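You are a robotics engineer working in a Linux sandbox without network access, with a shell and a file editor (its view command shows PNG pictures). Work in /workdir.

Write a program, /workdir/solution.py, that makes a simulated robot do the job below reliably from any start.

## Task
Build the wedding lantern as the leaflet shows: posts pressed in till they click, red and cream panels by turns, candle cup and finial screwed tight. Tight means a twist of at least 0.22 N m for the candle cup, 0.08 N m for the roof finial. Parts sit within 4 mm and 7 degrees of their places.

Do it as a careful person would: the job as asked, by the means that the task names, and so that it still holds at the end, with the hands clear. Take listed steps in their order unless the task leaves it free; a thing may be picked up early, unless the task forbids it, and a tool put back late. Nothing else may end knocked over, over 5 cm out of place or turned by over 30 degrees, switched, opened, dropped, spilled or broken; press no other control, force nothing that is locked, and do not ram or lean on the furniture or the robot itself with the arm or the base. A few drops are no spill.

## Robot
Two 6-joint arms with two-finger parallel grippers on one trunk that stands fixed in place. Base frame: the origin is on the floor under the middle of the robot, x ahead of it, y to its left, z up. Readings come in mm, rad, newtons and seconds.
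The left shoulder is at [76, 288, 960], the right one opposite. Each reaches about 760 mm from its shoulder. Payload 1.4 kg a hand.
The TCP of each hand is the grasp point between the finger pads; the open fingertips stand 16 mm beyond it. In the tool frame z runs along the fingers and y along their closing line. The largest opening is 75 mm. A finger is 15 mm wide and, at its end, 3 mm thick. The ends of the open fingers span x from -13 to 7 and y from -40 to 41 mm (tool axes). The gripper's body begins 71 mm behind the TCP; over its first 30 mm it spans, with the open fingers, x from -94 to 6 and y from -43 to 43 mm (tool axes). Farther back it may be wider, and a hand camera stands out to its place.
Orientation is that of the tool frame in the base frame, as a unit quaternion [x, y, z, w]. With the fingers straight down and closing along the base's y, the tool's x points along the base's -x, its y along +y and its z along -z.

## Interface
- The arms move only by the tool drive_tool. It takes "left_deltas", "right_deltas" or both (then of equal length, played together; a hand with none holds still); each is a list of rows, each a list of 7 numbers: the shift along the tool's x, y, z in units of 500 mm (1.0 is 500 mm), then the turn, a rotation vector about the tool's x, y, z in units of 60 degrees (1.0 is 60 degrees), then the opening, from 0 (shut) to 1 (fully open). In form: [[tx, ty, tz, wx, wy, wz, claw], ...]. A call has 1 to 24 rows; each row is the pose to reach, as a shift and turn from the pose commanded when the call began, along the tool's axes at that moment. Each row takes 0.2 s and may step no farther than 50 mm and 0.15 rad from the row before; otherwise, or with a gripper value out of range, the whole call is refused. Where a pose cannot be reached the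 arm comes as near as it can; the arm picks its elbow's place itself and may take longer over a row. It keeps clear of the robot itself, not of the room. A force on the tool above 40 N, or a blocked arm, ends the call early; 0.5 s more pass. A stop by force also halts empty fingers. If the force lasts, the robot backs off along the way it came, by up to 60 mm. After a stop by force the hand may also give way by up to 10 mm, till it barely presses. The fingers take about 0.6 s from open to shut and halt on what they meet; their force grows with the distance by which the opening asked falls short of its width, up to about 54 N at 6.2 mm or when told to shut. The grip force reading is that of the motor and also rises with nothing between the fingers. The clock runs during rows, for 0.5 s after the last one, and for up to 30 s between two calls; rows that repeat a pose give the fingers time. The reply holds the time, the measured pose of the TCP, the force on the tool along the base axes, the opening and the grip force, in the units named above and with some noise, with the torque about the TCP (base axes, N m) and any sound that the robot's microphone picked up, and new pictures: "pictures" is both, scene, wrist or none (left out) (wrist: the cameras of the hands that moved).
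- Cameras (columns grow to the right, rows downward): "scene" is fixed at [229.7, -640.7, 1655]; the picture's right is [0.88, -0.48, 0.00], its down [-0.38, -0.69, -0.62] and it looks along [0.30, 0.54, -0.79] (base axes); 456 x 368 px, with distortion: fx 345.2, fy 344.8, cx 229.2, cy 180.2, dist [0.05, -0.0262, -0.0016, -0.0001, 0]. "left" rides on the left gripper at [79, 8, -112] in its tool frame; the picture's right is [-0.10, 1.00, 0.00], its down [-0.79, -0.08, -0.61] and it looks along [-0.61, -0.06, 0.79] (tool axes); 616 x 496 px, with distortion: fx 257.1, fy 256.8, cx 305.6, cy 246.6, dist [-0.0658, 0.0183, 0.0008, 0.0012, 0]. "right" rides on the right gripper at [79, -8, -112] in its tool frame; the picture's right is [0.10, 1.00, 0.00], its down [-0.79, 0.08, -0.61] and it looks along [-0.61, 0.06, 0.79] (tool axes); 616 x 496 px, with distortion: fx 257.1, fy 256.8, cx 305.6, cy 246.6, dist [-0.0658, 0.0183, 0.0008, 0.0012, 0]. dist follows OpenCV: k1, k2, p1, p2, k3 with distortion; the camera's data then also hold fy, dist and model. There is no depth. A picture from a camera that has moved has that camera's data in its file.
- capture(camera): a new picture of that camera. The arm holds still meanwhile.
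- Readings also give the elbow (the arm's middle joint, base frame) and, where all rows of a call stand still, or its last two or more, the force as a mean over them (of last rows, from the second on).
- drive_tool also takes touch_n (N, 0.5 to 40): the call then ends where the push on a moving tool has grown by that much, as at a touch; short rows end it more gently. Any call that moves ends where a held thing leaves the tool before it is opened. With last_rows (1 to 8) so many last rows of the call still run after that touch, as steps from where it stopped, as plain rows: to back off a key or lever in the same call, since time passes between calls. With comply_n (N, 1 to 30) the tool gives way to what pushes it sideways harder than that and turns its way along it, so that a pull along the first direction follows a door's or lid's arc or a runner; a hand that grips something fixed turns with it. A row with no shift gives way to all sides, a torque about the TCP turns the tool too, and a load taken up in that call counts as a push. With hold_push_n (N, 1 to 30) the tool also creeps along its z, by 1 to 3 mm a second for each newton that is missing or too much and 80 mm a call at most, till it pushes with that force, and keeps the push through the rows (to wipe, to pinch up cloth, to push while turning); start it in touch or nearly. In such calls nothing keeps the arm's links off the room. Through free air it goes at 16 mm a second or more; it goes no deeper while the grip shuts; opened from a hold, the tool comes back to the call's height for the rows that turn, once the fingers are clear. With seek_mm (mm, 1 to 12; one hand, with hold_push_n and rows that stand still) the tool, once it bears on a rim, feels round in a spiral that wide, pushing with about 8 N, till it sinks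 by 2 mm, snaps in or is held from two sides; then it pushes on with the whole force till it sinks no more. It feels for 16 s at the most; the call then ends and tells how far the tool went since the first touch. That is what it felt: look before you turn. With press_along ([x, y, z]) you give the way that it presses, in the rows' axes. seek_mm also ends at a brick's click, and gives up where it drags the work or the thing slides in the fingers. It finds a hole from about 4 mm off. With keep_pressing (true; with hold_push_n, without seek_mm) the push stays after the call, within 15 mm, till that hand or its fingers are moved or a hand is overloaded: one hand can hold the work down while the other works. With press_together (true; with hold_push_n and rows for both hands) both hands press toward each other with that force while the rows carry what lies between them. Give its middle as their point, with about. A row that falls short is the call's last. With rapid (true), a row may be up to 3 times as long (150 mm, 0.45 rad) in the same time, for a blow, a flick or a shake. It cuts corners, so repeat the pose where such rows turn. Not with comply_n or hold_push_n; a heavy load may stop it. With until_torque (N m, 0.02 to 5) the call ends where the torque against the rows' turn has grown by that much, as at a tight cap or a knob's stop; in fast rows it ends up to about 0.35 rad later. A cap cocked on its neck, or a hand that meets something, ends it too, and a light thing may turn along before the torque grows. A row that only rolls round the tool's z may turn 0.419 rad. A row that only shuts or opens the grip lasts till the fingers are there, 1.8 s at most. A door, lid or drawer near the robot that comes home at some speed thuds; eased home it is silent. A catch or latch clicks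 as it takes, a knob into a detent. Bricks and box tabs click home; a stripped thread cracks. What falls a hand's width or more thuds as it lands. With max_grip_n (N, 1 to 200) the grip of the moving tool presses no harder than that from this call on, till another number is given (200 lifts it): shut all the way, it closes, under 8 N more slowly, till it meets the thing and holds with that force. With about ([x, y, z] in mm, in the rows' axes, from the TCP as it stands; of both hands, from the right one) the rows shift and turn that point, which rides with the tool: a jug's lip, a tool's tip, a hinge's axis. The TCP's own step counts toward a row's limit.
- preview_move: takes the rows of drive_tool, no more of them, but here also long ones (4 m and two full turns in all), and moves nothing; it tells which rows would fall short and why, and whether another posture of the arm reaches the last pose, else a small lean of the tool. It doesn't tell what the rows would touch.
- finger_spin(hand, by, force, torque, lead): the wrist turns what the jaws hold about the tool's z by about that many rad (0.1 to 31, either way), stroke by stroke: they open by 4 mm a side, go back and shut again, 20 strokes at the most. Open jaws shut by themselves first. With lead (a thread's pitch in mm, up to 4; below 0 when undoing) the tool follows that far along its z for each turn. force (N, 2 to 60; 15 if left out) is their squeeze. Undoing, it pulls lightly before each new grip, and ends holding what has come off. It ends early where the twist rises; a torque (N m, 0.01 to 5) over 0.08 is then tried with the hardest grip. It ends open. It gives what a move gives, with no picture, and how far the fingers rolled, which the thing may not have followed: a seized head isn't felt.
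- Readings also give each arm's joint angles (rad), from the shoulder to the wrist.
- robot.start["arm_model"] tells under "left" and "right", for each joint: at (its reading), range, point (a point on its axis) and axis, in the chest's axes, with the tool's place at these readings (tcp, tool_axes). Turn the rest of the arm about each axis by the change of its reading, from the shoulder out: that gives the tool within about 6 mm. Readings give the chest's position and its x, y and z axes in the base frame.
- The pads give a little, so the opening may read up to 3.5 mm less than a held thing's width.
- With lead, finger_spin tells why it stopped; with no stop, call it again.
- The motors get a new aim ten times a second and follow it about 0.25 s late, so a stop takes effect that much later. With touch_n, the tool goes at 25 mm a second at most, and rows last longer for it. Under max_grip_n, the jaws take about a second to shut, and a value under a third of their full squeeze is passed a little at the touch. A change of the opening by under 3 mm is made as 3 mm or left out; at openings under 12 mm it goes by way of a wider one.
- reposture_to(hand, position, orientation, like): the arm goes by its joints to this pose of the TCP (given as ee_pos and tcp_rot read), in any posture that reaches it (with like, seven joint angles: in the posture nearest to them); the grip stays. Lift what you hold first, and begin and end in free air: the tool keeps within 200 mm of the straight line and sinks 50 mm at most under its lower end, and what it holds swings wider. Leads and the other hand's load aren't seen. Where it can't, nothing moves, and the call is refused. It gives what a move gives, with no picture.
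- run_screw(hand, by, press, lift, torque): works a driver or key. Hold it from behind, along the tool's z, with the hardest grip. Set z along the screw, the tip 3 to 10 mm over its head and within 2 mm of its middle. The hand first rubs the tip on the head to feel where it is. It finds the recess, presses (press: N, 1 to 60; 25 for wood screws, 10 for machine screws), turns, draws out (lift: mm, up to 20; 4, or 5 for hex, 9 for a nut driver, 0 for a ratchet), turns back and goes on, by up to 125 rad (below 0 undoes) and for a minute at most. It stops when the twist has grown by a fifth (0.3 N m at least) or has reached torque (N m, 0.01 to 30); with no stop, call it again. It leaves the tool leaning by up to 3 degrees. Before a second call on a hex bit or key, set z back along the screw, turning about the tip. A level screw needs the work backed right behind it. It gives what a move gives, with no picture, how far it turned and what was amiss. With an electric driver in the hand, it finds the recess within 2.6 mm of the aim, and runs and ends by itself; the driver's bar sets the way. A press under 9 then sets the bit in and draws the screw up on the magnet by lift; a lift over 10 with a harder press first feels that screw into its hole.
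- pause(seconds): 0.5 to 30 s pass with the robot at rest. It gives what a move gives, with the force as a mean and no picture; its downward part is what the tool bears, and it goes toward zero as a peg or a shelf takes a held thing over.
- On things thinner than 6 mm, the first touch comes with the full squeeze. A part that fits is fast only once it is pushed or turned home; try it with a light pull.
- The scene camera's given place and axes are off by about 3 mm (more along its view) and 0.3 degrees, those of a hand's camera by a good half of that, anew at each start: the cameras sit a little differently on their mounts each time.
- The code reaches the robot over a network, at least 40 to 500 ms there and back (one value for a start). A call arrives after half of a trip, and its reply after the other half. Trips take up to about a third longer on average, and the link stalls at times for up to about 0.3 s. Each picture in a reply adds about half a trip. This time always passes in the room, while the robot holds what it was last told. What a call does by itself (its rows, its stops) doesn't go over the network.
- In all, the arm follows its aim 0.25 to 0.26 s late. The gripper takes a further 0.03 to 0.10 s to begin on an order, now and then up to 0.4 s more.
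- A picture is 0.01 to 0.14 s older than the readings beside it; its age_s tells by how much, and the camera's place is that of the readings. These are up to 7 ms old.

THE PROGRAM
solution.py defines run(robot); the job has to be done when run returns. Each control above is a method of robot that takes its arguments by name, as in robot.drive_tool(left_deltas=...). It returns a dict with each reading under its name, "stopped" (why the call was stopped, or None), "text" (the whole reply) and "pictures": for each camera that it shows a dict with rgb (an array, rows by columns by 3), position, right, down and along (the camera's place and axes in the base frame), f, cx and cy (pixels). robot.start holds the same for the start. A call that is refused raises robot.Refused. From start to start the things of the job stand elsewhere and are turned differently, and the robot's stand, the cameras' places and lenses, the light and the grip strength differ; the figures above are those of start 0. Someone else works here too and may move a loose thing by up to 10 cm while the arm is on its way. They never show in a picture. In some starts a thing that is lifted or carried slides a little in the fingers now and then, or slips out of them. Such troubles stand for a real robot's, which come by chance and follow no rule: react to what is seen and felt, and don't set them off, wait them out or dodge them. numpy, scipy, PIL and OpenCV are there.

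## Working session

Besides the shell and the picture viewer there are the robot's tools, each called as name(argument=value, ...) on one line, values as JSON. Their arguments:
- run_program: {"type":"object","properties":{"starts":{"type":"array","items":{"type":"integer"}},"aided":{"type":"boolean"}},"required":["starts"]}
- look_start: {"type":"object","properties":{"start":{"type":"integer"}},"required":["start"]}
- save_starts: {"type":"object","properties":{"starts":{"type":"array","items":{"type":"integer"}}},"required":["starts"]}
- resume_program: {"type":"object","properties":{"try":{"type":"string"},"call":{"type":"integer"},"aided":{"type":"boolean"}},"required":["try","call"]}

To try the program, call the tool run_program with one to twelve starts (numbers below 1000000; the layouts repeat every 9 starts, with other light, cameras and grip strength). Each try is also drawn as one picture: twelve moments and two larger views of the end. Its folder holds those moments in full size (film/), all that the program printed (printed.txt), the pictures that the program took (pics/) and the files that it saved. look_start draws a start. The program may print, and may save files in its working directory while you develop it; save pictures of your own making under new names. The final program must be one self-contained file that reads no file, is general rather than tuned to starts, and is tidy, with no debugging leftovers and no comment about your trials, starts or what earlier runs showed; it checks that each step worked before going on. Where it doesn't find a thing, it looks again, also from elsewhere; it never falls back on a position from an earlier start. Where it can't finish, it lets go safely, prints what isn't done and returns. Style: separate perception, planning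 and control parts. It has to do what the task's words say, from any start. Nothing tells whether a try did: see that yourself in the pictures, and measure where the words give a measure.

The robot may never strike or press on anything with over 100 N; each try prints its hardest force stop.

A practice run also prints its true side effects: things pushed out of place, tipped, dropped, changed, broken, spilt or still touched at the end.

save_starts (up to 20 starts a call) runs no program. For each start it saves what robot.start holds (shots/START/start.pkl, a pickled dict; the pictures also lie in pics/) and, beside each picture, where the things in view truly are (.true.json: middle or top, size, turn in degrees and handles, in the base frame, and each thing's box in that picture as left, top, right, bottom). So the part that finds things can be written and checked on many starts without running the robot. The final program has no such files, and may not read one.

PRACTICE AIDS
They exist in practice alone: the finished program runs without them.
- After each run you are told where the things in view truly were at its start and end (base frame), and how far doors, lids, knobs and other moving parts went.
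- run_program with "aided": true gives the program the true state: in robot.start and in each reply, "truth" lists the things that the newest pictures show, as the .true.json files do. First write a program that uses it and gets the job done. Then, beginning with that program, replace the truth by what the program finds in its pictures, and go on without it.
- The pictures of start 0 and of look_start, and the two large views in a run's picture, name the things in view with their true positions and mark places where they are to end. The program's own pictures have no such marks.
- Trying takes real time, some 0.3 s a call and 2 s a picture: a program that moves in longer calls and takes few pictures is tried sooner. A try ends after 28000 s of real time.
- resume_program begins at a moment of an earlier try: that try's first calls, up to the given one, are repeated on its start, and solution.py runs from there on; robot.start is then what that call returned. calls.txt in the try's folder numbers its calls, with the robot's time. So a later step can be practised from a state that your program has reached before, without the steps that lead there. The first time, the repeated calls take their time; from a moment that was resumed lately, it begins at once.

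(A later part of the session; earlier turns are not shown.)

```bash
cd /workdir; ls; wc -l src/*; cat src/g_job.py
```

```text
dev
pics
runs
shots
solution.py
src
src_bak1
src_bak2
src_bak3
src_bak4
src_bak5
src_bak6
src_bak7
src_bak8
src_bak9
start0
view
   186 src/a_geometry.py
   283 src/b_shapes.py
   339 src/c_belief.py
   505 src/d_vision.py
   435 src/e_planning.py
   181 src/f_control.py
   465 src/g_job.py
  2394 total
# ======================================================================================
# The job
# ======================================================================================

class Builder:
    """Carries out the leaflet's steps, each of which is checked and, if need be, tried again."""

    ATTEMPTS = 16

    def __init__(self, robot):
        self.robot, self.world = robot, World(robot.start)
        self.hands = {side: Hand(robot, self.world, side) for side in SIDES}
        self.failures = 0                   # of the present step
        self.refusals = collections.Counter()   # how often each part hasn't gone in
        self.handlings = {}                 # how each part has been taken
        self.misholds = collections.Counter()   # how often each part has lain so in the fingers that it fell short
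        self.watcher = None                 # the idle hand, while its camera watches the other one
        self.table = Table(View(self.world, "scene", robot.start["pictures"]["scene"]))

    def steps(self):
        world, step = self.world, functools.partial
        cup, finial = (world.cup, CUP, world.deck, level(z=HUB_TOP)), (world.finial, FINIAL, world.roof, level(z=ROOF_HUB_TOP))
        return [("finding the parts", self.survey),
                ("the deck", self.put_deck),
                ("the candle cup", step(self.screw_on, *cup)),
                ("the candle", step(self.install, world.candle, CANDLE, world.cup, level(z=CUP_FLOOR))),
                ("bringing the lantern within reach", self.draw_near),
                ("checking that the candle cup is tight", step(self.screw_on, *cup)),
                *[(post.name, step(self.put_post, post)) for post in world.posts],
                *[(panel.name, step(self.put_panel, index)) for index, panel in enumerate(world.panels)],
                ("the crown", step(self.install, world.crown, CROWN, world.deck, level(z=CROWN_SEAT))),
                ("the roof", self.put_roof),
                ("the finial", step(self.screw_on, *finial))]

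    def build(self):
        steps = self.steps()
        while steps and self.attempt(*steps[0]):
            steps.pop(0)
        self.let_go()
        print("Not done: " + ", ".join(name for name, _ in steps) if steps else "The lantern is built.")

    def attempt(self, name, action):
        for self.failures in range(self.ATTEMPTS):
            try:
                self.take_stock()
                action()
                return True
            except (Stuck, self.robot.Refused) as trouble:
                print(f"{name}: {trouble}")
        return False

    def take_stock(self):
        """Notes what has left the fingers, and lets go of what they hold badly or were only turning or sliding."""
        for hand in self.hands.values():
            if hand.opening == 0:
                width = hand.set_opening(0, hand.squeeze)
                if hand.load() and width < 1.5:
                    self.world.lose(hand.load())
                if not hand.load():
                    hand.set_opening(width + 16)
                if self.misholds[hand.load()] >= 2:
                    self.misholds[hand.load()] = 0
                    self.put_back(hand.load())

    def let_go(self):
        """Puts down what the hands still hold, and takes them away."""
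        for hand in self.hands.values():
            self.attempt(f"emptying the {hand.side} hand", lambda: hand.load() and self.put_back(hand.load()))
        for hand in self.hands.values():
            self.attempt(f"taking the {hand.side} hand away", lambda: hand.travel(rest_pose(hand.side)))

    def put_back(self, thing):
        """Puts a held thing into a free seat of the rack if it came from there, or else on the table."""
        how, rack = self.handlings[thing], self.world.rack
        self.make_way(self.hands[thing.parent.side])
        for other, used in self.handlings.items():
            if used is how and rack in other.haunts and other.parent is not rack:
                home = other.haunts[rack]
                back = dataclasses.replace(how, depth=RACK_TOP - home[2, 3], outside=0, rest=2)
                if can_bring(self.world, thing, back, rack.pose @ home):
                    return self.install(thing, back, rack, home)
        spots = list(plan_spots(self.world, self.table, thing, self.world.foot.place, thing.parent))
        leans = np.outer((0, 8, -8, 15, -15), turn(Z * bearing(thing.parent.side, thing.place)) @ Y * DEG)
        self.set_aside(thing, how, (spot @ pose(turn(lean)) for lean in leans for spot in spots))

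    # Finding things

    def outlooks(self, near=None):
        """Views of the table from one place after another, those nearest to a place first."""
        stands = list(OUTLOOKS)
        if near is not None:
            stands.sort(key=lambda stand: math.dist(stand[1][:3, 3], near))
        for side, tool in stands:
            hand = self.hands[side]
            with contextlib.suppress(Stuck):
                self.make_way(hand)
                hand.travel(plan_outlook(self.world, side, tool))
            yield hand.view()

    def survey(self):
        """Finds the large things roughly in the scene picture, and each small one in two views of the hands."""
        world = self.world
        view = View(world, "scene", self.robot.start["pictures"]["scene"])
        sightings = {thing: 2 * (thing.shape.radius > 50 and (thing.found or detect(view, thing))) for thing in world.loose}
        for thing in world.loose:
            thing.loosen(spread(0, 2 * bool(thing.shape.period), 14, 0))
        for count, view in enumerate(self.outlooks(), 1):
            seen = observe(view, world.loose)
            for thing in world.loose:
                if seen.get(thing) is False:
                    world.mark(thing, False)
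                    sightings[thing] = 0
                sightings[thing] += bool(seen.get(thing) if thing.found else detect(view, thing))
            if count >= 3 and min(sightings.values()) >= 2:
                return
        if not all(thing.found for thing in world.loose):
            raise Stuck("not found: " + ", ".join(thing.name for thing in world.loose if not thing.found))

    def find(self, *things):
        """Searches for those of these things that aren't where they were, first from where the hands are."""
        for thing in things:
            if not thing.found:
                self.search(thing.root)

    def search(self, thing):
        last, stands_alone = thing.place, self.world.load_of(thing) == [thing] and thing in self.world.loose
        hands = sorted(self.hands.values(), key=lambda hand: math.dist(hand.arm.place, last))
        for view in itertools.chain([hands[0].view()], self.outlooks(last)):
            observe(view)
            if stands_alone and (detect(view, thing, last, (160, 160)) or detect(view, thing)) or recognise(view, thing):
                return
        raise Stuck(f"the {thing.name} isn't found")

    def give_up(self, thing):
        self.world.lose(thing)
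        raise Stuck(f"the {thing.name} isn't where it was")

    def check(self, hand, thing):
        """Makes sure that a thing, and what it stands on, is still there."""
        seen = hand.look(thing)
        if seen.get(thing) is False:
            self.give_up(thing if any(map(seen.get, self.world.load_of(thing.root))) else thing.root)

    # Moving things

    def other(self, hand):
        return self.hands[SIDES[hand.side == "left"]]

    def views(self, hand):
        return [eye.view() for eye in (hand, self.watcher) if eye]

    def look(self, hand, *first):
        """The things that new pictures show where they are believed to be."""
        return {thing for view in self.views(hand) for thing, seen in observe(view, first).items() if seen}

    def make_way(self, hand):
        other, self.watcher = self.other(hand), None
        if math.dist(other.arm.place, rest_pose(other.side)[:3, 3]) > 40:
            other.travel(rest_pose(other.side))

    def reach_for(self, hand, thing, grip, how):
        """Brings the open fingers round a thing."""
        self.make_way(hand)
        away = how.retreat(thing.pose @ grip)
        hand.travel(shifted(thing.pose @ grip, away), opening=how.opening)
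        thing.root.loosen(spread(0, 0.5 * bool(thing.root.shape.period), 1.0, 0))
        self.check(hand, thing)
        hand.learn_lag()
        if how.sideways:
            hand.settle(shifted(thing.pose @ grip, away * [0.7, 0.7, 0]))
        hand.slide(shifted(thing.pose @ grip, away / 9), 8)
        hand.look(thing)
        hand.learn_lag()
        hand.settle(thing.pose @ grip)

    def pick(self, thing, how, goal, sides=SIDES):
        """Takes a thing in a grip that suits its goal, unless a hand has it, and tells which hand."""
        if thing.is_held:
            if not self.watcher or self.failures % 4 == 0:
                self.make_way(self.hands[thing.parent.side])
            return self.hands[thing.parent.side]
        self.find(thing)
        side, grip = plan_transfer(self.world, thing, how, goal, sides)
        if side is None:
            if thing.parent is None:
                self.pass_on(thing, how, goal)
            raise Stuck(f"no grip takes the {thing.name} straight to its place")
        hand = self.hands[side]
        self.reach_for(hand, thing, grip, how)
        width = hand.set_opening(0, how.squeeze)
        if not -4.5 < width - how.width < 3:
            hand.set_opening(how.opening)
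            hand.slide(shifted(hand.arm.pose, Z * RISE), 8)
            raise Stuck(f"the fingers missed the {thing.name}")
        take_hold(hand.arm, thing, grip, how.rolls)
        self.handlings[thing], self.misholds[thing] = how, 0
        hand.slide(shifted(hand.arm.pose, Z * how.lift), 6)
        return hand

    def tool_over(self, thing, how, seat):
        """The best tool pose for holding a thing well over its seat."""
        tool = plan_putting(self.world, thing, how, seat)
        if tool is None:
            self.misholds[thing] += 1
            raise Stuck(f"the place of the {thing.name} is out of reach")
        return shifted(tool, how.approach(seat))

    def carry(self, hand, thing, how, seat):
        """Brings the held thing over its seat, and sees on the way how it now lies in the fingers."""
        tool = self.tool_over(thing, how, seat)
        if thing.shape.thin.any():
            end = thing.shape.cloud[thing.shape.cloud[:, 2] < 15]
            margins = np.vstack([apply(thing.mean, end[::4] + aside) for aside in ring(8, 0, 4)])
            tool = Room(self.world, hand.side).plain_view(tool, margins)
        hand.travel(tool, 22)
        if (how.watched or self.failures) and not self.watcher:
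            stand = plan_watch(self.world, self.other(hand).side, thing, nearest_seat(thing, seat))
            if stand is not None:
                self.other(hand).travel(stand)
                self.watcher = self.other(hand)
        views = self.views(hand)
        for view in views:
            observe(view, skipped=[thing])
        if not follow_slip(views, thing):
            raise Stuck(f"the {thing.name} doesn't show in the fingers")
        tool = self.tool_over(thing, how, seat)
        if math.dist(tool[:3, 3], hand.arm.place) > 8:
            hand.travel(tool, 15)

    def line_up(self, hand, thing, base, target, slack, caught=-np.inf):
        """Holds a thing at a pose in the base's frame, by picture after picture, unless it is so low that its thread has caught."""
        for count in range(10):
            allow_for_slip(thing, 0.05 if thing.shape.thin.any() else 0.5)
            if self.look(hand, base, thing).isdisjoint(self.world.load_of(base.root)):
                self.give_up(base.root)
            hand.learn_lag()
            tool, tip = tool_for(thing, base.pose @ target), thing.mean[:3, 3]
            if hand.miss(hand.leant(tool, tip), tip) < slack * max(1, count / 4) or (inverse(base.pose) @ thing.pose)[2, 3] < caught:
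                return
            hand.settle(tool, tip)
        raise Stuck(f"the {thing.name} doesn't line up")

    def offset_in_contact(self, hand, thing, base, seat):
        """The pose of a held thing against its seat while it may bear on something."""
        with self.world.belief.on_trial():
            hand.arm.allow_for_contact()
            allow_for_slip(thing, 1.5)
            self.look(hand, base, thing)
            offset = inverse(base.pose @ seat) @ thing.pose
        return offset

    def lower(self, hand, thing, how, base, seat):
        """Lets a lined-up thing down stage by stage, and tells its pose against the seat."""
        height = how.depth - 6
        while True:
            hand.slide(hand.leant(tool_for(thing, base.pose @ seat @ level(z=height)), thing.mean[:3, 3]), 2.5)
            offset = self.offset_in_contact(hand, thing, base, seat)
            if offset[2, 3] <= how.rest and height <= how.rest - 3.5:
                return offset
            if offset[2, 3] - height > 8 or hand.force()[2] > 8.5:
                self.refusals[thing] += 1
                raise Stuck(f"the {thing.name} doesn't go in")
            sunk = how.depth - offset[2, 3]
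            height = min(max(how.rest - 4.5, offset[2, 3] - sunk ** 2 / 2), height - 3) if sunk > 3 else height - 4

    def insert(self, hand, thing, how, base, seat):
        """Lets a held thing into its seat, and tells its pose against the seat."""
        forward = (base.pose @ seat)[:3, :3].T @ np.cross(hand.arm.pose[:3, 1], Z)
        aim = seat @ level(*(forward * how.ahead + SEARCH[self.refusals[thing] % len(SEARCH)]))
        hover, caught = aim @ level(z=how.depth + how.hover), seat[2, 3] + how.rest if how.torque else -np.inf
        approach = [hover @ level(how.outside * share, 0, 2) for share in (1, 0.5) if how.outside]
        try:
            for count, target in enumerate(approach + [hover]):
                if count:
                    hand.settle(tool_for(thing, base.pose @ target), thing.mean[:3, 3])
                self.line_up(hand, thing, base, target, how.slack if target is hover else 1.5, caught)
            return self.lower(hand, thing, how, base, aim)
        except Stuck:
            hand.trim = np.eye(4)
            hand.slide(shifted(hand.arm.pose, Z * max((base.pose @ hover)[2, 3] + 4 - thing.place[2], 0)), 3)
            hand.slide(shifted(hand.arm.pose, (base.pose @ seat)[:3, 0] * how.outside), 4)
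            raise

    def bring(self, thing, how, base, seat, sides=SIDES):
        """Takes a thing into its seat; tells the hand that still holds it, and its pose against the seat."""
        self.find(base)
        hand = self.pick(thing, how, base.pose @ seat, sides)
        self.carry(hand, thing, how, base.pose @ seat)
        thing.haunts[base] = seat
        return hand, self.insert(hand, thing, how, base, seat)

    def release(self, hand, thing, how, base, where):
        """Lets go of a thing in its seat, and sees that it stays there."""
        thing.put(base, where, how.play)
        base.root.loosen(spread(0, 0.2, 0.3, 0))
        hand.set_opening(how.opening)
        hand.slide(shifted(hand.arm.pose, Z * RISE), 8)
        views = self.views(hand)
        for view in views:
            observe(view, [base], skipped=[thing])
        if thing in self.world.panels and follow_lean(views, thing) > PANEL_PROUD:
            thing.loosen(spread(1, 2, 2, 1))
            raise Stuck(f"the {thing.name} stands proud")
        if [track(view, [thing])[thing] for view in views].count(False) == len(views) and not thing.clicked:
            self.give_up(thing)

    def install(self, thing, how, base, seat, sides=SIDES):
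        self.find(base, thing)
        if not sits(thing, base, seat):
            hand, offset = self.bring(thing, how, base, seat, sides)
            self.release(hand, thing, how, base, seat @ level(yaw=nearest_alike(thing.shape, yaw_of(offset), how.keyed)))

    def pass_on(self, thing, how, goal):
        """Puts a thing where a hand can take it to its goal."""
        arm = min(self.world.arms.values(), key=lambda arm: arm.reach(goal[:3, 3]))
        spots = plan_spots(self.world, self.table, thing, self.world.foot.place, arm)
        self.set_aside(thing, how, (spot for spot in spots if plan_transfer(self.world, thing, how, goal, start=spot)[0]))

    def set_aside(self, thing, how, spots):
        """Puts a thing down on the first of these spots that a hand can take it to."""
        spot = next((spot for spot in spots if can_bring(self.world, thing, how, spot)), None)
        if spot is None:
            self.misholds[thing] += 1
            raise Stuck(f"there is no free spot for the {thing.name}")
        hand = self.pick(thing, how, spot)
        self.carry(hand, thing, how, spot)
        hand.settle(tool_for(thing, spot @ level(z=3)), thing.mean[:3, 3])
        hand.slide(tool_for(thing, spot @ level(z=-6)), 3)
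        thing.put(None, level(*thing.place[:2], TABLE_Z, yaw_of(thing.pose)), spread(0.1, 2, 2, 0.2))
        hand.set_opening(how.opening)
        hand.slide(shifted(hand.arm.pose, Z * RISE), 8)
        hand.look(thing)

    # The leaflet's steps

    def put_deck(self):
        world = self.world
        yaw = corner_yaw(plan_site(world, self.table)) - yaw_of(world.foot.pose)
        self.install(world.deck, DECK, world.foot, level(z=FOOT_TOP, yaw=yaw))

    def draw_near(self):
        """Slides the lantern by its cup to where the arms reach all of it."""
        world = self.world
        self.find(*world.loose)
        site = plan_site(world, self.table)
        for overturn in (1, 1.5, 1.5, 1.5):         # the cup turns a little between the pads
            lacking = wrap(corner_yaw(site) - yaw_of(world.deck.pose), np.pi / 3)
            if math.dist(site, world.foot.place) < 8 and abs(lacking) < 7 * DEG:
                break
            for thing, how in ((world.finial, FINIAL), (world.roof, ROOF), (world.crown, CROWN)):
                if thing.is_held or in_the_way(thing, world.foot.place, site):
                    self.set_aside(thing, how, plan_spots(world, self.table, thing, site, world.arms["left"]))
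            self.drag(world.cup, CUP, level(*site, lacking * overturn) @ level(*-world.foot.place))

    def drag(self, handle, how, move):
        """Slides a thing over the table by one of its parts."""
        side, grip = plan_transfer(self.world, handle, how, move @ handle.pose)
        if side is None:
            raise Stuck(f"no grip reaches the {handle.name}")
        hand, thing = self.hands[side], handle.root
        self.reach_for(hand, handle, grip, how)
        reached = hand.arm.pose
        if how.sideways:
            hand.slide(scooped(reached), 8)
        if hand.set_opening(0, how.squeeze) < 1.5:
            raise Stuck(f"the fingers missed the {handle.name}")
        in_hand = inverse(hand.arm.pose) @ thing.pose
        try:
            hand.haul(move @ hand.arm.pose, 6.0 * (thing is self.world.foot))
        finally:
            end = hand.arm.pose @ in_hand
            thing.put(None, level(*end[:2, 3], TABLE_Z, yaw_of(end)), spread(0.1, 3, 5, 0.3))
            hand.set_opening(how.opening)
        if how.sideways:
            hand.slide(move @ reached, 8)
        hand.slide(shifted(hand.arm.pose, how.retreat(hand.arm.pose)), 8)
        hand.look(*self.world.load_of(thing))

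    def put_roof(self):
        roof, arm = self.world.roof, self.world.arms["left"]
        self.find(roof)
        if roof.parent is None and arm.reach(roof.place) > 700:
            self.drag(roof, EAVES, level(*turn(Z * bearing("left", roof.place)) @ X * (675 - arm.reach(roof.place))))
        self.install(roof, ROOF, self.world.crown, level(z=ROOF_SEAT))

    def put_post(self, post):
        if not post.clicked:
            self.press_in(post)
        if post.is_held:
            self.release(self.hands["right"], post, POST, self.world.deck, post.haunts[self.world.deck])

    def press_in(self, post):
        """Presses a post into the farthest free hole within reach till it clicks."""
        deck = self.world.deck
        self.find(deck, post)
        taken = [other.place for other in self.world.posts if other.parent is deck and other is not post]
        holes = [hole for hole in map(hole_pose, range(6)) if all(math.dist((deck.pose @ hole)[:3, 3], place) > 20 for place in taken)]
        holes.sort(key=lambda hole: -self.world.arms["right"].reach((deck.pose @ hole)[:3, 3]))
        hole = next((hole for hole in holes if can_bring(self.world, post, POST, deck.pose @ hole, ["right"])), holes[0])
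        hand, _ = self.bring(post, POST, deck, hole, ["right"])
        for force in (8, 15, 21, 25, 28):
            if not post.clicked:
                hand.press(hand.leant(tool_for(post, deck.pose @ hole), post.mean[:3, 3]), force, post.place)
        if not post.clicked:
            hand.slide(tool_for(post, deck.pose @ hole @ level(z=POST.depth + 8)), 3)
            raise Stuck(f"the {post.name} doesn't click")

    def put_panel(self, index):
        """Fills a slot with the first panel of its colour that the hand can take there."""
        deck, panels = self.world.deck, self.world.panels
        slot = plan_slots(deck)[index]
        for other in range(index, index // 3 * 3 + 3) if panels[index].parent is self.world.rack else ():
            if can_bring(self.world, panels[other], PANEL, deck.pose @ slot, ["right"]):
                panels[index], panels[other] = panels[other], panels[index]
                break
        self.install(panels[index], PANEL, deck, slot, ["right"])

    def screw_on(self, thing, how, base, seat):
        """Sets a part on its thread, unless it is there, and turns it stroke by stroke till it is tight."""
        self.find(base, thing)
        if thing.parent is not base:
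            hand, offset = self.bring(thing, how, base, seat)
            axis = (base.pose @ seat)[:3, 3]
            with contextlib.suppress(Stuck):
                hand.sweep([level(*axis, -angle) @ level(*-axis) @ shifted(hand.arm.pose, -Z) for angle in np.arange(5, 35, 5) * DEG])
            self.release(hand, thing, how, base, seat @ level(z=offset[2, 3]))
        side, first, last, pitch = plan_stroke(self.world, thing, how)
        hand, middle = self.hands[side], (first + last) / 2

        def grips(start, end, step=7.9 * DEG, sunk=0.0):
            headings = np.linspace(start, end, int(np.ceil(abs(end - start) / step)) + 1)
            return [grip_pose(thing.place + Z * (how.height - sunk), heading, pitch) for heading in headings]

        self.reach_for(hand, thing, inverse(thing.pose) @ grips(middle, middle)[0], how)
        hand.sweep(grips(middle, first))
        heights, tight = [], False
        while not tight:
            heights.append((inverse(seat) @ thing.mean)[2, 3])
            if len(heights) > 9 and heights[-9] - heights[-1] < 0.5:
                thing.attach(None)
                raise Stuck(f"the thread of the {thing.name} doesn't catch")
            if heights[-1] > how.loose:
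                for _ in range(1 + (heights[-1] > how.loose + 1)):
                    hand.stroke(grips(first, last, sunk=1.0)[1:])
            else:
                hand.set_opening(0)
                tight = hand.wind(grips(first, last, 5 * DEG, 1.0)[1:], how.torque)
                hand.set_opening(how.opening)
                hand.sweep(grips(last, first) * (not tight))
            if not tight:
                thing.loosen(spread(0.1, 0, 0.1, 0.4))
                base.root.loosen(spread(0, 2, 2.5, 0))
                hand.look(base, thing)
                hand.learn_lag()
                hand.settle(grips(first, first)[0])
        thing.put(base, seat, spread(0.2, 0, 0.2, 0.2))
        base.root.loosen(spread(0, 4, 3, 0))
        hand.slide(grips(middle, middle)[0], 30)
        hand.slide(shifted(hand.arm.pose, Z * RISE), 8)
        if hand.look(base, thing).get(base) is False:
            self.world.lose(base.root)


def run(robot):
    Builder(robot).build()
```

```bash
cd /workdir; cat src/e_planning.py
```

```text
# ======================================================================================
# Planning
# ======================================================================================

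RISE = 28.0             # how far over a grip the open fingers come and go
SEARCH = np.r_[np.zeros((2, 3)), ring(0.9, 0, 4), ring(1.7, 0, 6)]      # aims round a seat, try after try


class Stuck(Exception):
    """A step can't be done as things stand."""


def grip_pose(place, heading, pitch):
    return hand_pose(place, heading, pitch) @ level(*-PAD)


def round_grips(height, period=0.0, pitches=range(5, 80, 5)):
    """Grips on an upright cylinder as (penalty, tool poses that the thing's symmetry makes alike)."""
    step = period or 10 * DEG
    return [(pitch / 40, [grip_pose(Z * height, first + heading, pitch * DEG)
                          for heading in np.arange(0, 2 * np.pi - 1e-6, step)])
            for pitch in pitches for first in np.arange(0, step - 1e-6, 10 * DEG)]


def panel_grips():
    groups = []
    for pitch, ahead, depth in itertools.product(range(-15, 60, 5), (0, 5, 9), (5, 9, 14)):
        grip = grip_pose((0, ahead, PANEL_TOP - depth), np.pi / 2, pitch * DEG)
        groups.append((abs(pitch - 15) / 60 + ahead / 30 + (14 - depth) / 30, [grip, level(yaw=np.pi) @ grip]))
    return groups


def crown_grips():
    groups = []
    for pitch, way in itertools.product(range(10, 70, 5), (-1, 1)):
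        grip = grip_pose((52, 0, 11), way * np.pi / 2, pitch * DEG)
        groups.append((pitch / 40, [level(yaw=(index + 0.5) * np.pi / 3) @ grip for index in range(6)]))
    return groups


def eaves_grips():
    """Grips from above and below on the roof's edge, with the lower fingertip just off the table."""
    return [(0.0, [level(yaw=(index + 0.5) * np.pi / 3) @ hand_pose((-59.5, 0, 14), 0, 65 * DEG) @ level(z=-16, yaw=roll)])
            for index in range(6) for roll in (-np.pi / 2, np.pi / 2)]


def scooped(tool):
    """Where open fingers that reach under an edge go to lift it till it lies flat between them."""
    tips, ahead = apply(tool, 16 * Z), unit(tool[:3, 2] * [1, 1, 0])
    return pose(turn(np.cross(ahead, Z) * 15 * DEG), tips + 18 * Z + 4 * ahead) @ level(*-tips) @ tool


def alike(shape, where):
    """The poses that the symmetry of a shape makes the same."""
    return [where @ level(yaw=yaw) for yaw in np.arange(0, 2 * np.pi - 1e-6, shape.period or 10 * DEG)]


def nearest_alike(shape, yaw, keyed=True):
    """The turn nearest to a given one at which a shape looks as it does unturned; any turn if it isn't keyed."""
    return yaw - wrap(yaw, shape.period) if shape.period and keyed else yaw


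def nearest_seat(thing, goal):
    """The pose just like a goal that is nearest to the thing's present turn."""
    return goal @ level(yaw=nearest_alike(thing.shape, yaw_of(inverse(goal) @ thing.pose)))


def sits(thing, base, seat):
    return thing.parent is base and math.dist(thing.mean[:3, 3], seat[:3, 3]) < 3.5


def tool_for(thing, goal):
    """The tool pose that brings a held thing to a goal."""
    return nearest_seat(thing, goal) @ inverse(thing.mean)


def stand(side, azimuth, out, up, pitch):
    """A tool pose that faces away from the shoulder; the angles are given in degrees."""
    place = SHOULDER[side] * [1, 1, 0] + turn(Z * azimuth * DEG) @ [out, 0, up]
    return hand_pose(place, azimuth * DEG, pitch * DEG)


def rest_pose(side):
    return stand(side, -10 * MIRROR[side], 300, 1000, 10)


OUTLOOKS = [(side, stand(side, *where)) for side, *where in (
    ("left", -25, 400, 1000, 15), ("right", 25, 400, 1000, 15), ("right", 30, 470, 940, 25), ("left", -35, 470, 940, 25),
    ("left", 5, 430, 980, 20), ("right", -10, 430, 980, 20), ("right", 45, 400, 960, 10), ("left", -50, 400, 960, 10))]


@dataclasses.dataclass
class Handling:
    """How a part is held and put in."""

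    grips: list
    width: float                # of the part between the pads
    depth: float                # how far over its seat it first meets the lantern
    play: np.ndarray            # how exactly it lies in its seat
    keyed: bool = True          # whether its seat sets its turn
    rolls: bool = False         # whether it is held by a round hub
    sideways: bool = False      # whether the fingers come from the side, not from above
    lift: float = 20.0          # how far it is raised straight out of where it waits
    hover: float = 4.0          # how far over that depth it is lined up
    slack: float = 0.8          # how near it has to be lined up
    rest: float = 2.0           # how far over its seat it may come to rest before it is pressed or screwed
    squeeze: float = 200.0
    spare: float = 16.0         # how much wider than the part the fingers open
    outside: float = 0.0        # how far outside its seat it is brought first
    ahead: float = 0.0          # how far ahead of its seat it is aimed
    watched: bool = False       # whether it takes the other hand's camera to see it go in
    loose: float = 1.0          # how far over its seat it surely still turns freely
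    torque: float = 0.0         # to which it is tightened, in N m

    @property
    def opening(self):
        return self.width + self.spare

    @property
    def height(self):
        """Where the pads hold it."""
        return apply(self.grips[0][1][0], PAD)[2]

    def mouth(self, seat):
        """Points round where the part goes in."""
        return apply(seat, ring(7, self.depth + 1, 8))

    def retreat(self, tool):
        """From a grip to where the open fingers are clear of the part."""
        return RISE * (-unit(tool[:3, 2] * [1, 1, 0]) + 0.2 * Z if self.sideways else Z)

    def approach(self, seat):
        """From the seat to where the part is brought first."""
        return Z * (self.depth + self.hover + 6) + seat[:3, 0] * self.outside


DECK = Handling(round_grips(DECK_TOP + 11, np.pi / 3), 32.4, STUD_TOP - FOOT_TOP, spread(0.2, 1, 0.4, 0.3),
                keyed=False, rolls=True, slack=1.0, rest=3, spare=20, watched=True)
CUP = Handling(round_grips(21), 40, 8, spread(0.7, 0, 0.4, 0.7), rest=6.8, torque=0.33)
CANDLE = Handling(round_grips(29), 31, CUP_TOP - CUP_FLOOR, spread(0.3, 0, 0.4, 0.4), slack=0.6, rest=3, squeeze=20)
POST = Handling(round_grips(96), 12.8, POST_FOOT, spread(0.2, 0, 0.15, 0.3), lift=22, rest=9.7, spare=18)
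PANEL = Handling(panel_grips(), 5, SLOT_DEPTH, np.array([0.2 * DEG, 1.0 * DEG, 0.4 * DEG, 0.2, 0.4, 0.2]),
                 lift=30, slack=0.5, outside=18, ahead=0.5, watched=True)
CROWN = Handling(crown_grips(), 24.2, POST_TOP - POST_SHOULDER, spread(0.2, 0.5, 0.5, 0.5), rest=3)
ROOF = Handling(round_grips(48, np.pi / 3, range(5, 90, 5)), 26, CROWN_TOP - ROOF_SEAT, spread(0.3, 1.5, 1, 0.5),
                rolls=True, rest=3, spare=20, watched=True)
EAVES = Handling(eaves_grips(), 10, 0, np.zeros(6), squeeze=8, spare=10, sideways=True)
FINIAL = Handling(round_grips(11.5), 24, ROOF_STUD_TOP - ROOF_HUB_TOP, spread(0.7, 0, 0.4, 0.7),
                  hover=7.5, slack=0.6, rest=11, loose=2.5, torque=0.17)


class Room:
    """What one arm, with all it carries, has to keep clear of."""

    def __init__(self, world, side, ignored=(), with_other_arm=True):
        self.arm, self.eye = world.arms[side], world.cameras[side].mean[:3, 3]
        carried = world.load_of(self.arm)
        self.load = [(thing.shape, inverse(self.arm.pose) @ thing.pose) for thing in carried if thing not in ignored]
        self.obstacles = []
        for thing in world.things:
            is_near = thing.found or (thing.root in (world.foot, world.rack) and thing.root.haunts)
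            if is_near and thing not in carried and thing not in ignored:
                self.add(thing.shape, thing.pose)
        for other in world.arms.values():
            for shape, where in other.bodies() if with_other_arm and other is not self.arm else ():
                self.add(shape, where, 15.0)

    def add(self, shape, where, berth=0.0):
        self.obstacles.append((shape, inverse(where), apply(where, shape.cloud), apply(where, shape.middle), berth))

    def gap(self, bodies, limit):
        """The least distance of these bodies from the obstacles and the table, up to a limit."""
        least = limit
        for shape, where in bodies:
            middle, cloud, back = apply(where, shape.middle), apply(where, shape.cloud), inverse(where)
            least = min(least, cloud[:, 2].min() - TABLE_Z)
            for other, other_back, other_cloud, other_middle, berth in self.obstacles:
                if math.dist(middle, other_middle) < shape.radius + other.radius + least + berth and least > -5:
                    least = min(other.distance(apply(other_back, cloud), least + berth),
                                shape.distance(apply(back, other_cloud), least + berth)) - berth
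        return least

    def clearance(self, angles, width, limit=20.0, loaded=True):
        bodies = self.arm.bodies(angles, width)
        load = [(shape, bodies[0][1] @ held) for shape, held in self.load if loaded]
        return min(self.gap(bodies[:1] + load, limit), self.gap(bodies[1:], limit + 6) - 6)

    def strain(self, tool, *moves):
        """How awkward a tool pose, and those that these moves lead to from it, are for the joints."""
        postures = [self.arm.angles_for(shifted(tool, move)) for move in (np.zeros(3), *moves)]
        margin = min(map(joint_margin, postures))
        if margin < 0.05:
            return np.inf
        elbow, (*_, swing, roll) = min(angles[2] for angles in postures), postures[0]
        return 6 * max(0.3 - margin, 0) + 2 * max(1.05 - elbow, 0) + 0.15 * roll ** 2 + 0.3 * (swing - np.pi / 2) ** 2

    def screened(self, tool, points):
        """The share of these points that the hand's camera can't see from a tool pose."""
        hidden = np.zeros(len(points), bool)
        for shape, back, *_ in self.obstacles:
            hidden |= shape.hides(apply(back @ tool, self.eye), apply(back, points), 2.0, 12.0)
        return hidden.mean()

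    def best_pose(self, tools, how, seat=None):
        """The easiest of these tool poses for taking a part, or for putting it into a seat in plain view, as (cost, pose)."""
        best, approach = (np.inf, None), Z * RISE if seat is None else how.approach(seat)
        for cost, index in sorted((self.strain(tool, approach, Z * RISE), index) for index, tool in enumerate(tools)):
            if cost >= best[0]:
                break
            tool = tools[index]
            raised = tool if how.sideways else shifted(tool, Z * approach[2] / 2)
            stages = ((tool, how.width), (tool, how.opening), (raised, how.opening), (shifted(tool, how.retreat(tool)), how.opening))
            gap = min(self.clearance(self.arm.angles_for(where), width, 8.0, loaded=False) for where, width in stages)
            cost += (8 - gap) ** 2 / 40
            if seat is not None:
                cost += 2 * self.screened(raised, how.mouth(seat))
            if gap > 1 and cost < best[0]:
                best = cost, tool
        return best

    def plain_view(self, tool, points):
        """A free pose near a tool pose at which these points, which ride on the tool, show against the table."""
        best = np.inf, tool
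        for away, heading in [(0, 0), *itertools.product((20, 40, 60, 85), np.arange(12) * np.pi / 6)]:
            moved = shifted(tool, turn(Z * heading) @ X * away)
            eye, angles = apply(moved, self.eye), self.arm.angles_for(moved)
            rays = apply(moved, points) - eye
            cost = away + 200 * self.screened(moved, eye + rays * (TABLE_Z - eye[2]) / np.minimum(rays[:, 2:], -1))
            if cost < best[0] and joint_margin(angles) > 0.08 and self.clearance(angles, self.arm.width) > 9:
                best = cost, moved
        return best[1]

    def route(self, goal, width):
        """A free way to a posture, as a list of joint angles with straight lines between them."""
        ends = [self.arm.angles, goal]
        if joint_margin(ends[1]) < 0:
            raise Stuck("a place is out of reach")
        if self.shortest_way(ends, width, 12.0):
            return ends
        nodes = ends + self.via_points([self.arm.pose, self.arm.bodies(goal)[0][1]])
        for berth in (12.0, 7.0, 3.5):
            way = self.shortest_way(nodes, width, berth)
            if way:
                return way
        raise Stuck("there is no free way for the arm")

    def shortest_way(self, nodes, width, berth):
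        """A way from the first node to the second that keeps a berth, or less of it near its ends."""
        end_gaps = np.array([self.clearance(angles, width, berth) for angles in nodes[:2]])
        end_gaps = np.minimum(0.7 * end_gaps, end_gaps - 0.7)
        places = np.array([tool_pose(self.arm.side, angles)[:3, 3] for angles in nodes])
        turns = np.linalg.norm(np.array(nodes)[:, None] - nodes, axis=2)
        lengths = np.linalg.norm(places[:, None] - places, axis=2) + 100 * turns + 30

        def is_free(first, second):
            count = int(lengths[first, second] / 14) + 2
            for share in sorted(np.linspace(0, 1, count), key=lambda share: abs(share - 0.5)):
                angles = nodes[first] + share * (nodes[second] - nodes[first])
                away = np.linalg.norm(tool_pose(self.arm.side, angles)[:3, 3] - places[:2], axis=1)
                if self.clearance(angles, width, berth + 1) < min(berth, (end_gaps + away * berth / 90).min()):
                    return False
            return True

        checked = set()
        while True:
            distances, before = dijkstra(lengths, indices=0, return_predecessors=True)
            if np.isinf(distances[1]):
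                return None
            way = [1]
            while way[0] != 0:
                way.insert(0, before[way[0]])
            for leg in zip(way, way[1:]):
                if leg not in checked and not is_free(*leg):
                    lengths[leg] = lengths[leg[::-1]] = np.inf
                    break
                checked.add(leg)
            else:
                return [nodes[index] for index in way]

    def via_points(self, tools):
        """Postures above and short of these tool poses, pitched up as far as the reach asks."""
        nodes = []
        for tool, up, back in itertools.product(tools, (0, 30, 70, 120, 170), (0, 50, 120)):
            inward = -turn(Z * bearing(self.arm.side, tool[:3, 3])) @ X
            for pitch in np.arange(0, 60, 8) * DEG if up or back else ():
                lifted = pose(turn(np.cross(Z, inward) * pitch) @ tool[:3, :3], tool[:3, 3] + Z * up + inward * back)
                angles = self.arm.angles_for(lifted)
                if joint_margin(angles) > 0.06:
                    nodes += [angles] if self.clearance(angles, self.arm.width) > 6 else []
                    break
        return nodes


def plan_transfer(world, thing, how, goal, sides=SIDES, start=None):
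    """The arm and the grip, in the thing's frame, that best take it to a pose or one just like it."""
    best, start = (np.inf, None, None), thing.pose if start is None else start
    for side in sides:
        room = Room(world, side, world.load_of(thing), with_other_arm=False)
        for penalty, group in sorted(how.grips, key=lambda grip: grip[0]):
            if penalty >= best[0]:
                break
            cost = penalty + room.best_pose([goal @ grip for grip in group], how, goal)[0]
            if cost < best[0]:
                taking, tool = room.best_pose([start @ grip for grip in group], how)
                if cost + taking < best[0]:
                    best = cost + taking, side, inverse(start) @ tool
    return best[1:]


def plan_putting(world, thing, how, goal):
    """The best tool pose for putting a held thing at a pose or one just like it, or None."""
    tools = [where @ inverse(thing.mean) for where in alike(thing.shape, goal)]
    return Room(world, thing.parent.side, [thing], with_other_arm=False).best_pose(tools, how, goal)[1]


def can_bring(world, thing, how, goal, sides=SIDES):
    """Whether a hand can take a thing to a pose; if it is held, then in its present grip."""
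    if thing.is_held:
        return plan_putting(world, thing, how, goal) is not None
    return plan_transfer(world, thing, how, goal, sides)[0] is not None


def plan_outlook(world, side, tool):
    """A tool pose for looking, drawn back as far as it takes to be well clear of everything."""
    room = Room(world, side)
    for back in range(0, 200, 40):
        drawn = shifted(tool, -back * turn(Z * bearing(side, tool[:3, 3])) @ X)
        angles = room.arm.angles_for(drawn)
        if joint_margin(angles) > 0.05 and room.clearance(angles, room.arm.width, 30) > 25:
            return drawn
    raise Stuck("there is no room to look")


def plan_watch(world, side, thing, goal):
    """A free tool pose from which a hand's camera sees the other hand put a thing in, from the side."""
    room, worker = Room(world, side), thing.parent
    for shape, where in worker.bodies(worker.angles_for(goal @ inverse(thing.mean))):
        room.add(shape, where, 15.0)
    points = np.vstack([apply(where, thing.shape.cloud[::5]) for where in (goal, thing.pose)])
    middle, other_way = points.mean(0), unit((thing.place - world.cameras[worker.side].place)[:2])
    sight, best = turn(-Y * 17 * DEG) @ Z, (np.inf, None)
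    for turned, pitch, away in itertools.product(range(-80, 81, 20), (15, 30, 45, 60), (230, 280, 330, 400)):
        heading = bearing(side, middle) + turned * DEG
        tool = hand_pose((0, 0, 0), heading, pitch * DEG)
        tool[:3, 3] = middle - apply(tool, room.eye + away * sight)
        cost = room.strain(tool) + away / 200 + 1.5 * (other_way @ [np.cos(heading), np.sin(heading)]) ** 2
        if cost < best[0]:
            cost += 4 * room.screened(tool, points)
        if cost < best[0] and room.clearance(room.arm.angles_for(tool), room.arm.width, 25) > 20:
            best = cost, tool
    return best[1]


def plan_stroke(world, thing, how):
    """The arm, the first and last heading and the pitch of the best clockwise stroke round a screwed part."""
    best, place = (-8, None), thing.place + Z * how.height
    for side, pitch in itertools.product(SIDES, np.arange(10, 65, 5) * DEG):
        room, run = Room(world, side, [thing], with_other_arm=False), []
        for heading in bearing(side, place) + np.arange(55, -56, -5) * DEG:
            angles = room.arm.angles_for(grip_pose(place, heading, pitch))
            if joint_margin(angles) < 0.12 or room.clearance(angles, how.opening, 8.0) < 4:
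                run = []
                continue
            run = (run if sum(ease for _, ease in run) > 0 else []) + [(heading, min((angles[2] - Arm.STRETCHED) / (8 * DEG) + 0.5, 1))]
            score = sum(ease for _, ease in run) - pitch / (8 * DEG)
            if score > best[0] and room.best_pose([grip_pose(place, run[len(run) // 2][0], pitch)], how)[0] < np.inf:
                best = score, side, run[0][0], heading, pitch
    if best[1] is None:
        raise Stuck(f"there is no room to turn the {thing.name}")
    return best[1:]


def gaps(places, things):
    """How far places on the table are from the nearest of these things, as seen from above."""
    result = np.full(len(places), 500.0)
    for thing in things:
        edges = ConvexHull(apply(thing.pose, thing.shape.cloud)[:, :2]).equations
        result = np.minimum(result, (places[:, :2] @ edges[:, :2].T + edges[:, 2]).max(1))
    return result


def lack(amount, wanted):
    return np.maximum(wanted - amount, 0) ** 2


def plan_site(world, table):
    """Where the lantern has to stand for the right hand to reach all its slots, and the left its top."""
    places = table.places
    costs = (lack(-world.arms["right"].reach(places), -466) / 55
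             + lack(-world.arms["left"].reach(places), -590) / 1500 + lack(table.margin(places), 78) / 45
             + lack(gaps(places, [world.rack]), 125) / 300 + np.linalg.norm(places - world.foot.place, axis=1) / 150)
    return places[costs.argmin()]


def corner_yaw(site):
    """The deck's turn at which a corner points at the right shoulder."""
    return bearing("right", site)


def plan_slots(deck):
    """The slots of the three red panels and of the three cream ones between them."""
    far_corner = round((corner_yaw(deck.place) - yaw_of(deck.pose)) / (np.pi / 3))
    return [slot_pose(far_corner + step) for step in (-1, -3, 1, -2, 0, 2)]


def distance_from_way(places, start, end):
    along = np.clip((places - start) @ (end - start) / max(math.dist(start, end) ** 2, 1), 0, 1)
    return np.linalg.norm(places - start - np.multiply.outer(along, end - start), axis=-1)


def in_the_way(thing, start, site):
    """Whether a thing stands too near the lantern's way to its site."""
    size = thing.shape.radius
    return distance_from_way(thing.place, start, site) < size + 75 or math.dist(thing.place, site) < max(size + 100, 160)


def plan_spots(world, table, thing, site, arm):
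    """Free places just over the table, the best first, where a thing can wait for an arm out of the lantern's way."""
    places, size = table.places, thing.shape.radius
    room = gaps(places, [other for other in world.known() if other is not thing])
    costs = (arm.reach(places) / 100 + np.linalg.norm(places - thing.place, axis=1) / 300
             + lack(table.margin(places), size + 45) / 60 + lack(room, size + 50) / 200
             + lack(gaps(places, [world.rack]), size + 110) / 1000
             + lack(np.linalg.norm(places - site, axis=1), size + 150) / 400
             + lack(distance_from_way(places, world.foot.place, site), size + 100) / 20)
    for other in (world.crown, world.roof):
        if other is not thing and other.parent is None:
            costs += lack(distance_from_way(places, SHOULDER["left"] * [1, 1, 0] + Z * TABLE_Z, other.place), size + 90) / 1500
    costs[(room < size + 6) | (table.margin(places) < 0.7 * size) | (arm.reach(places) > 660)] = np.inf
    while costs.min() < np.inf:
        spot = places[costs.argmin()]
        costs[np.linalg.norm(places - spot, axis=1) < 25] = np.inf
        yield level(*spot + 3 * Z)
```

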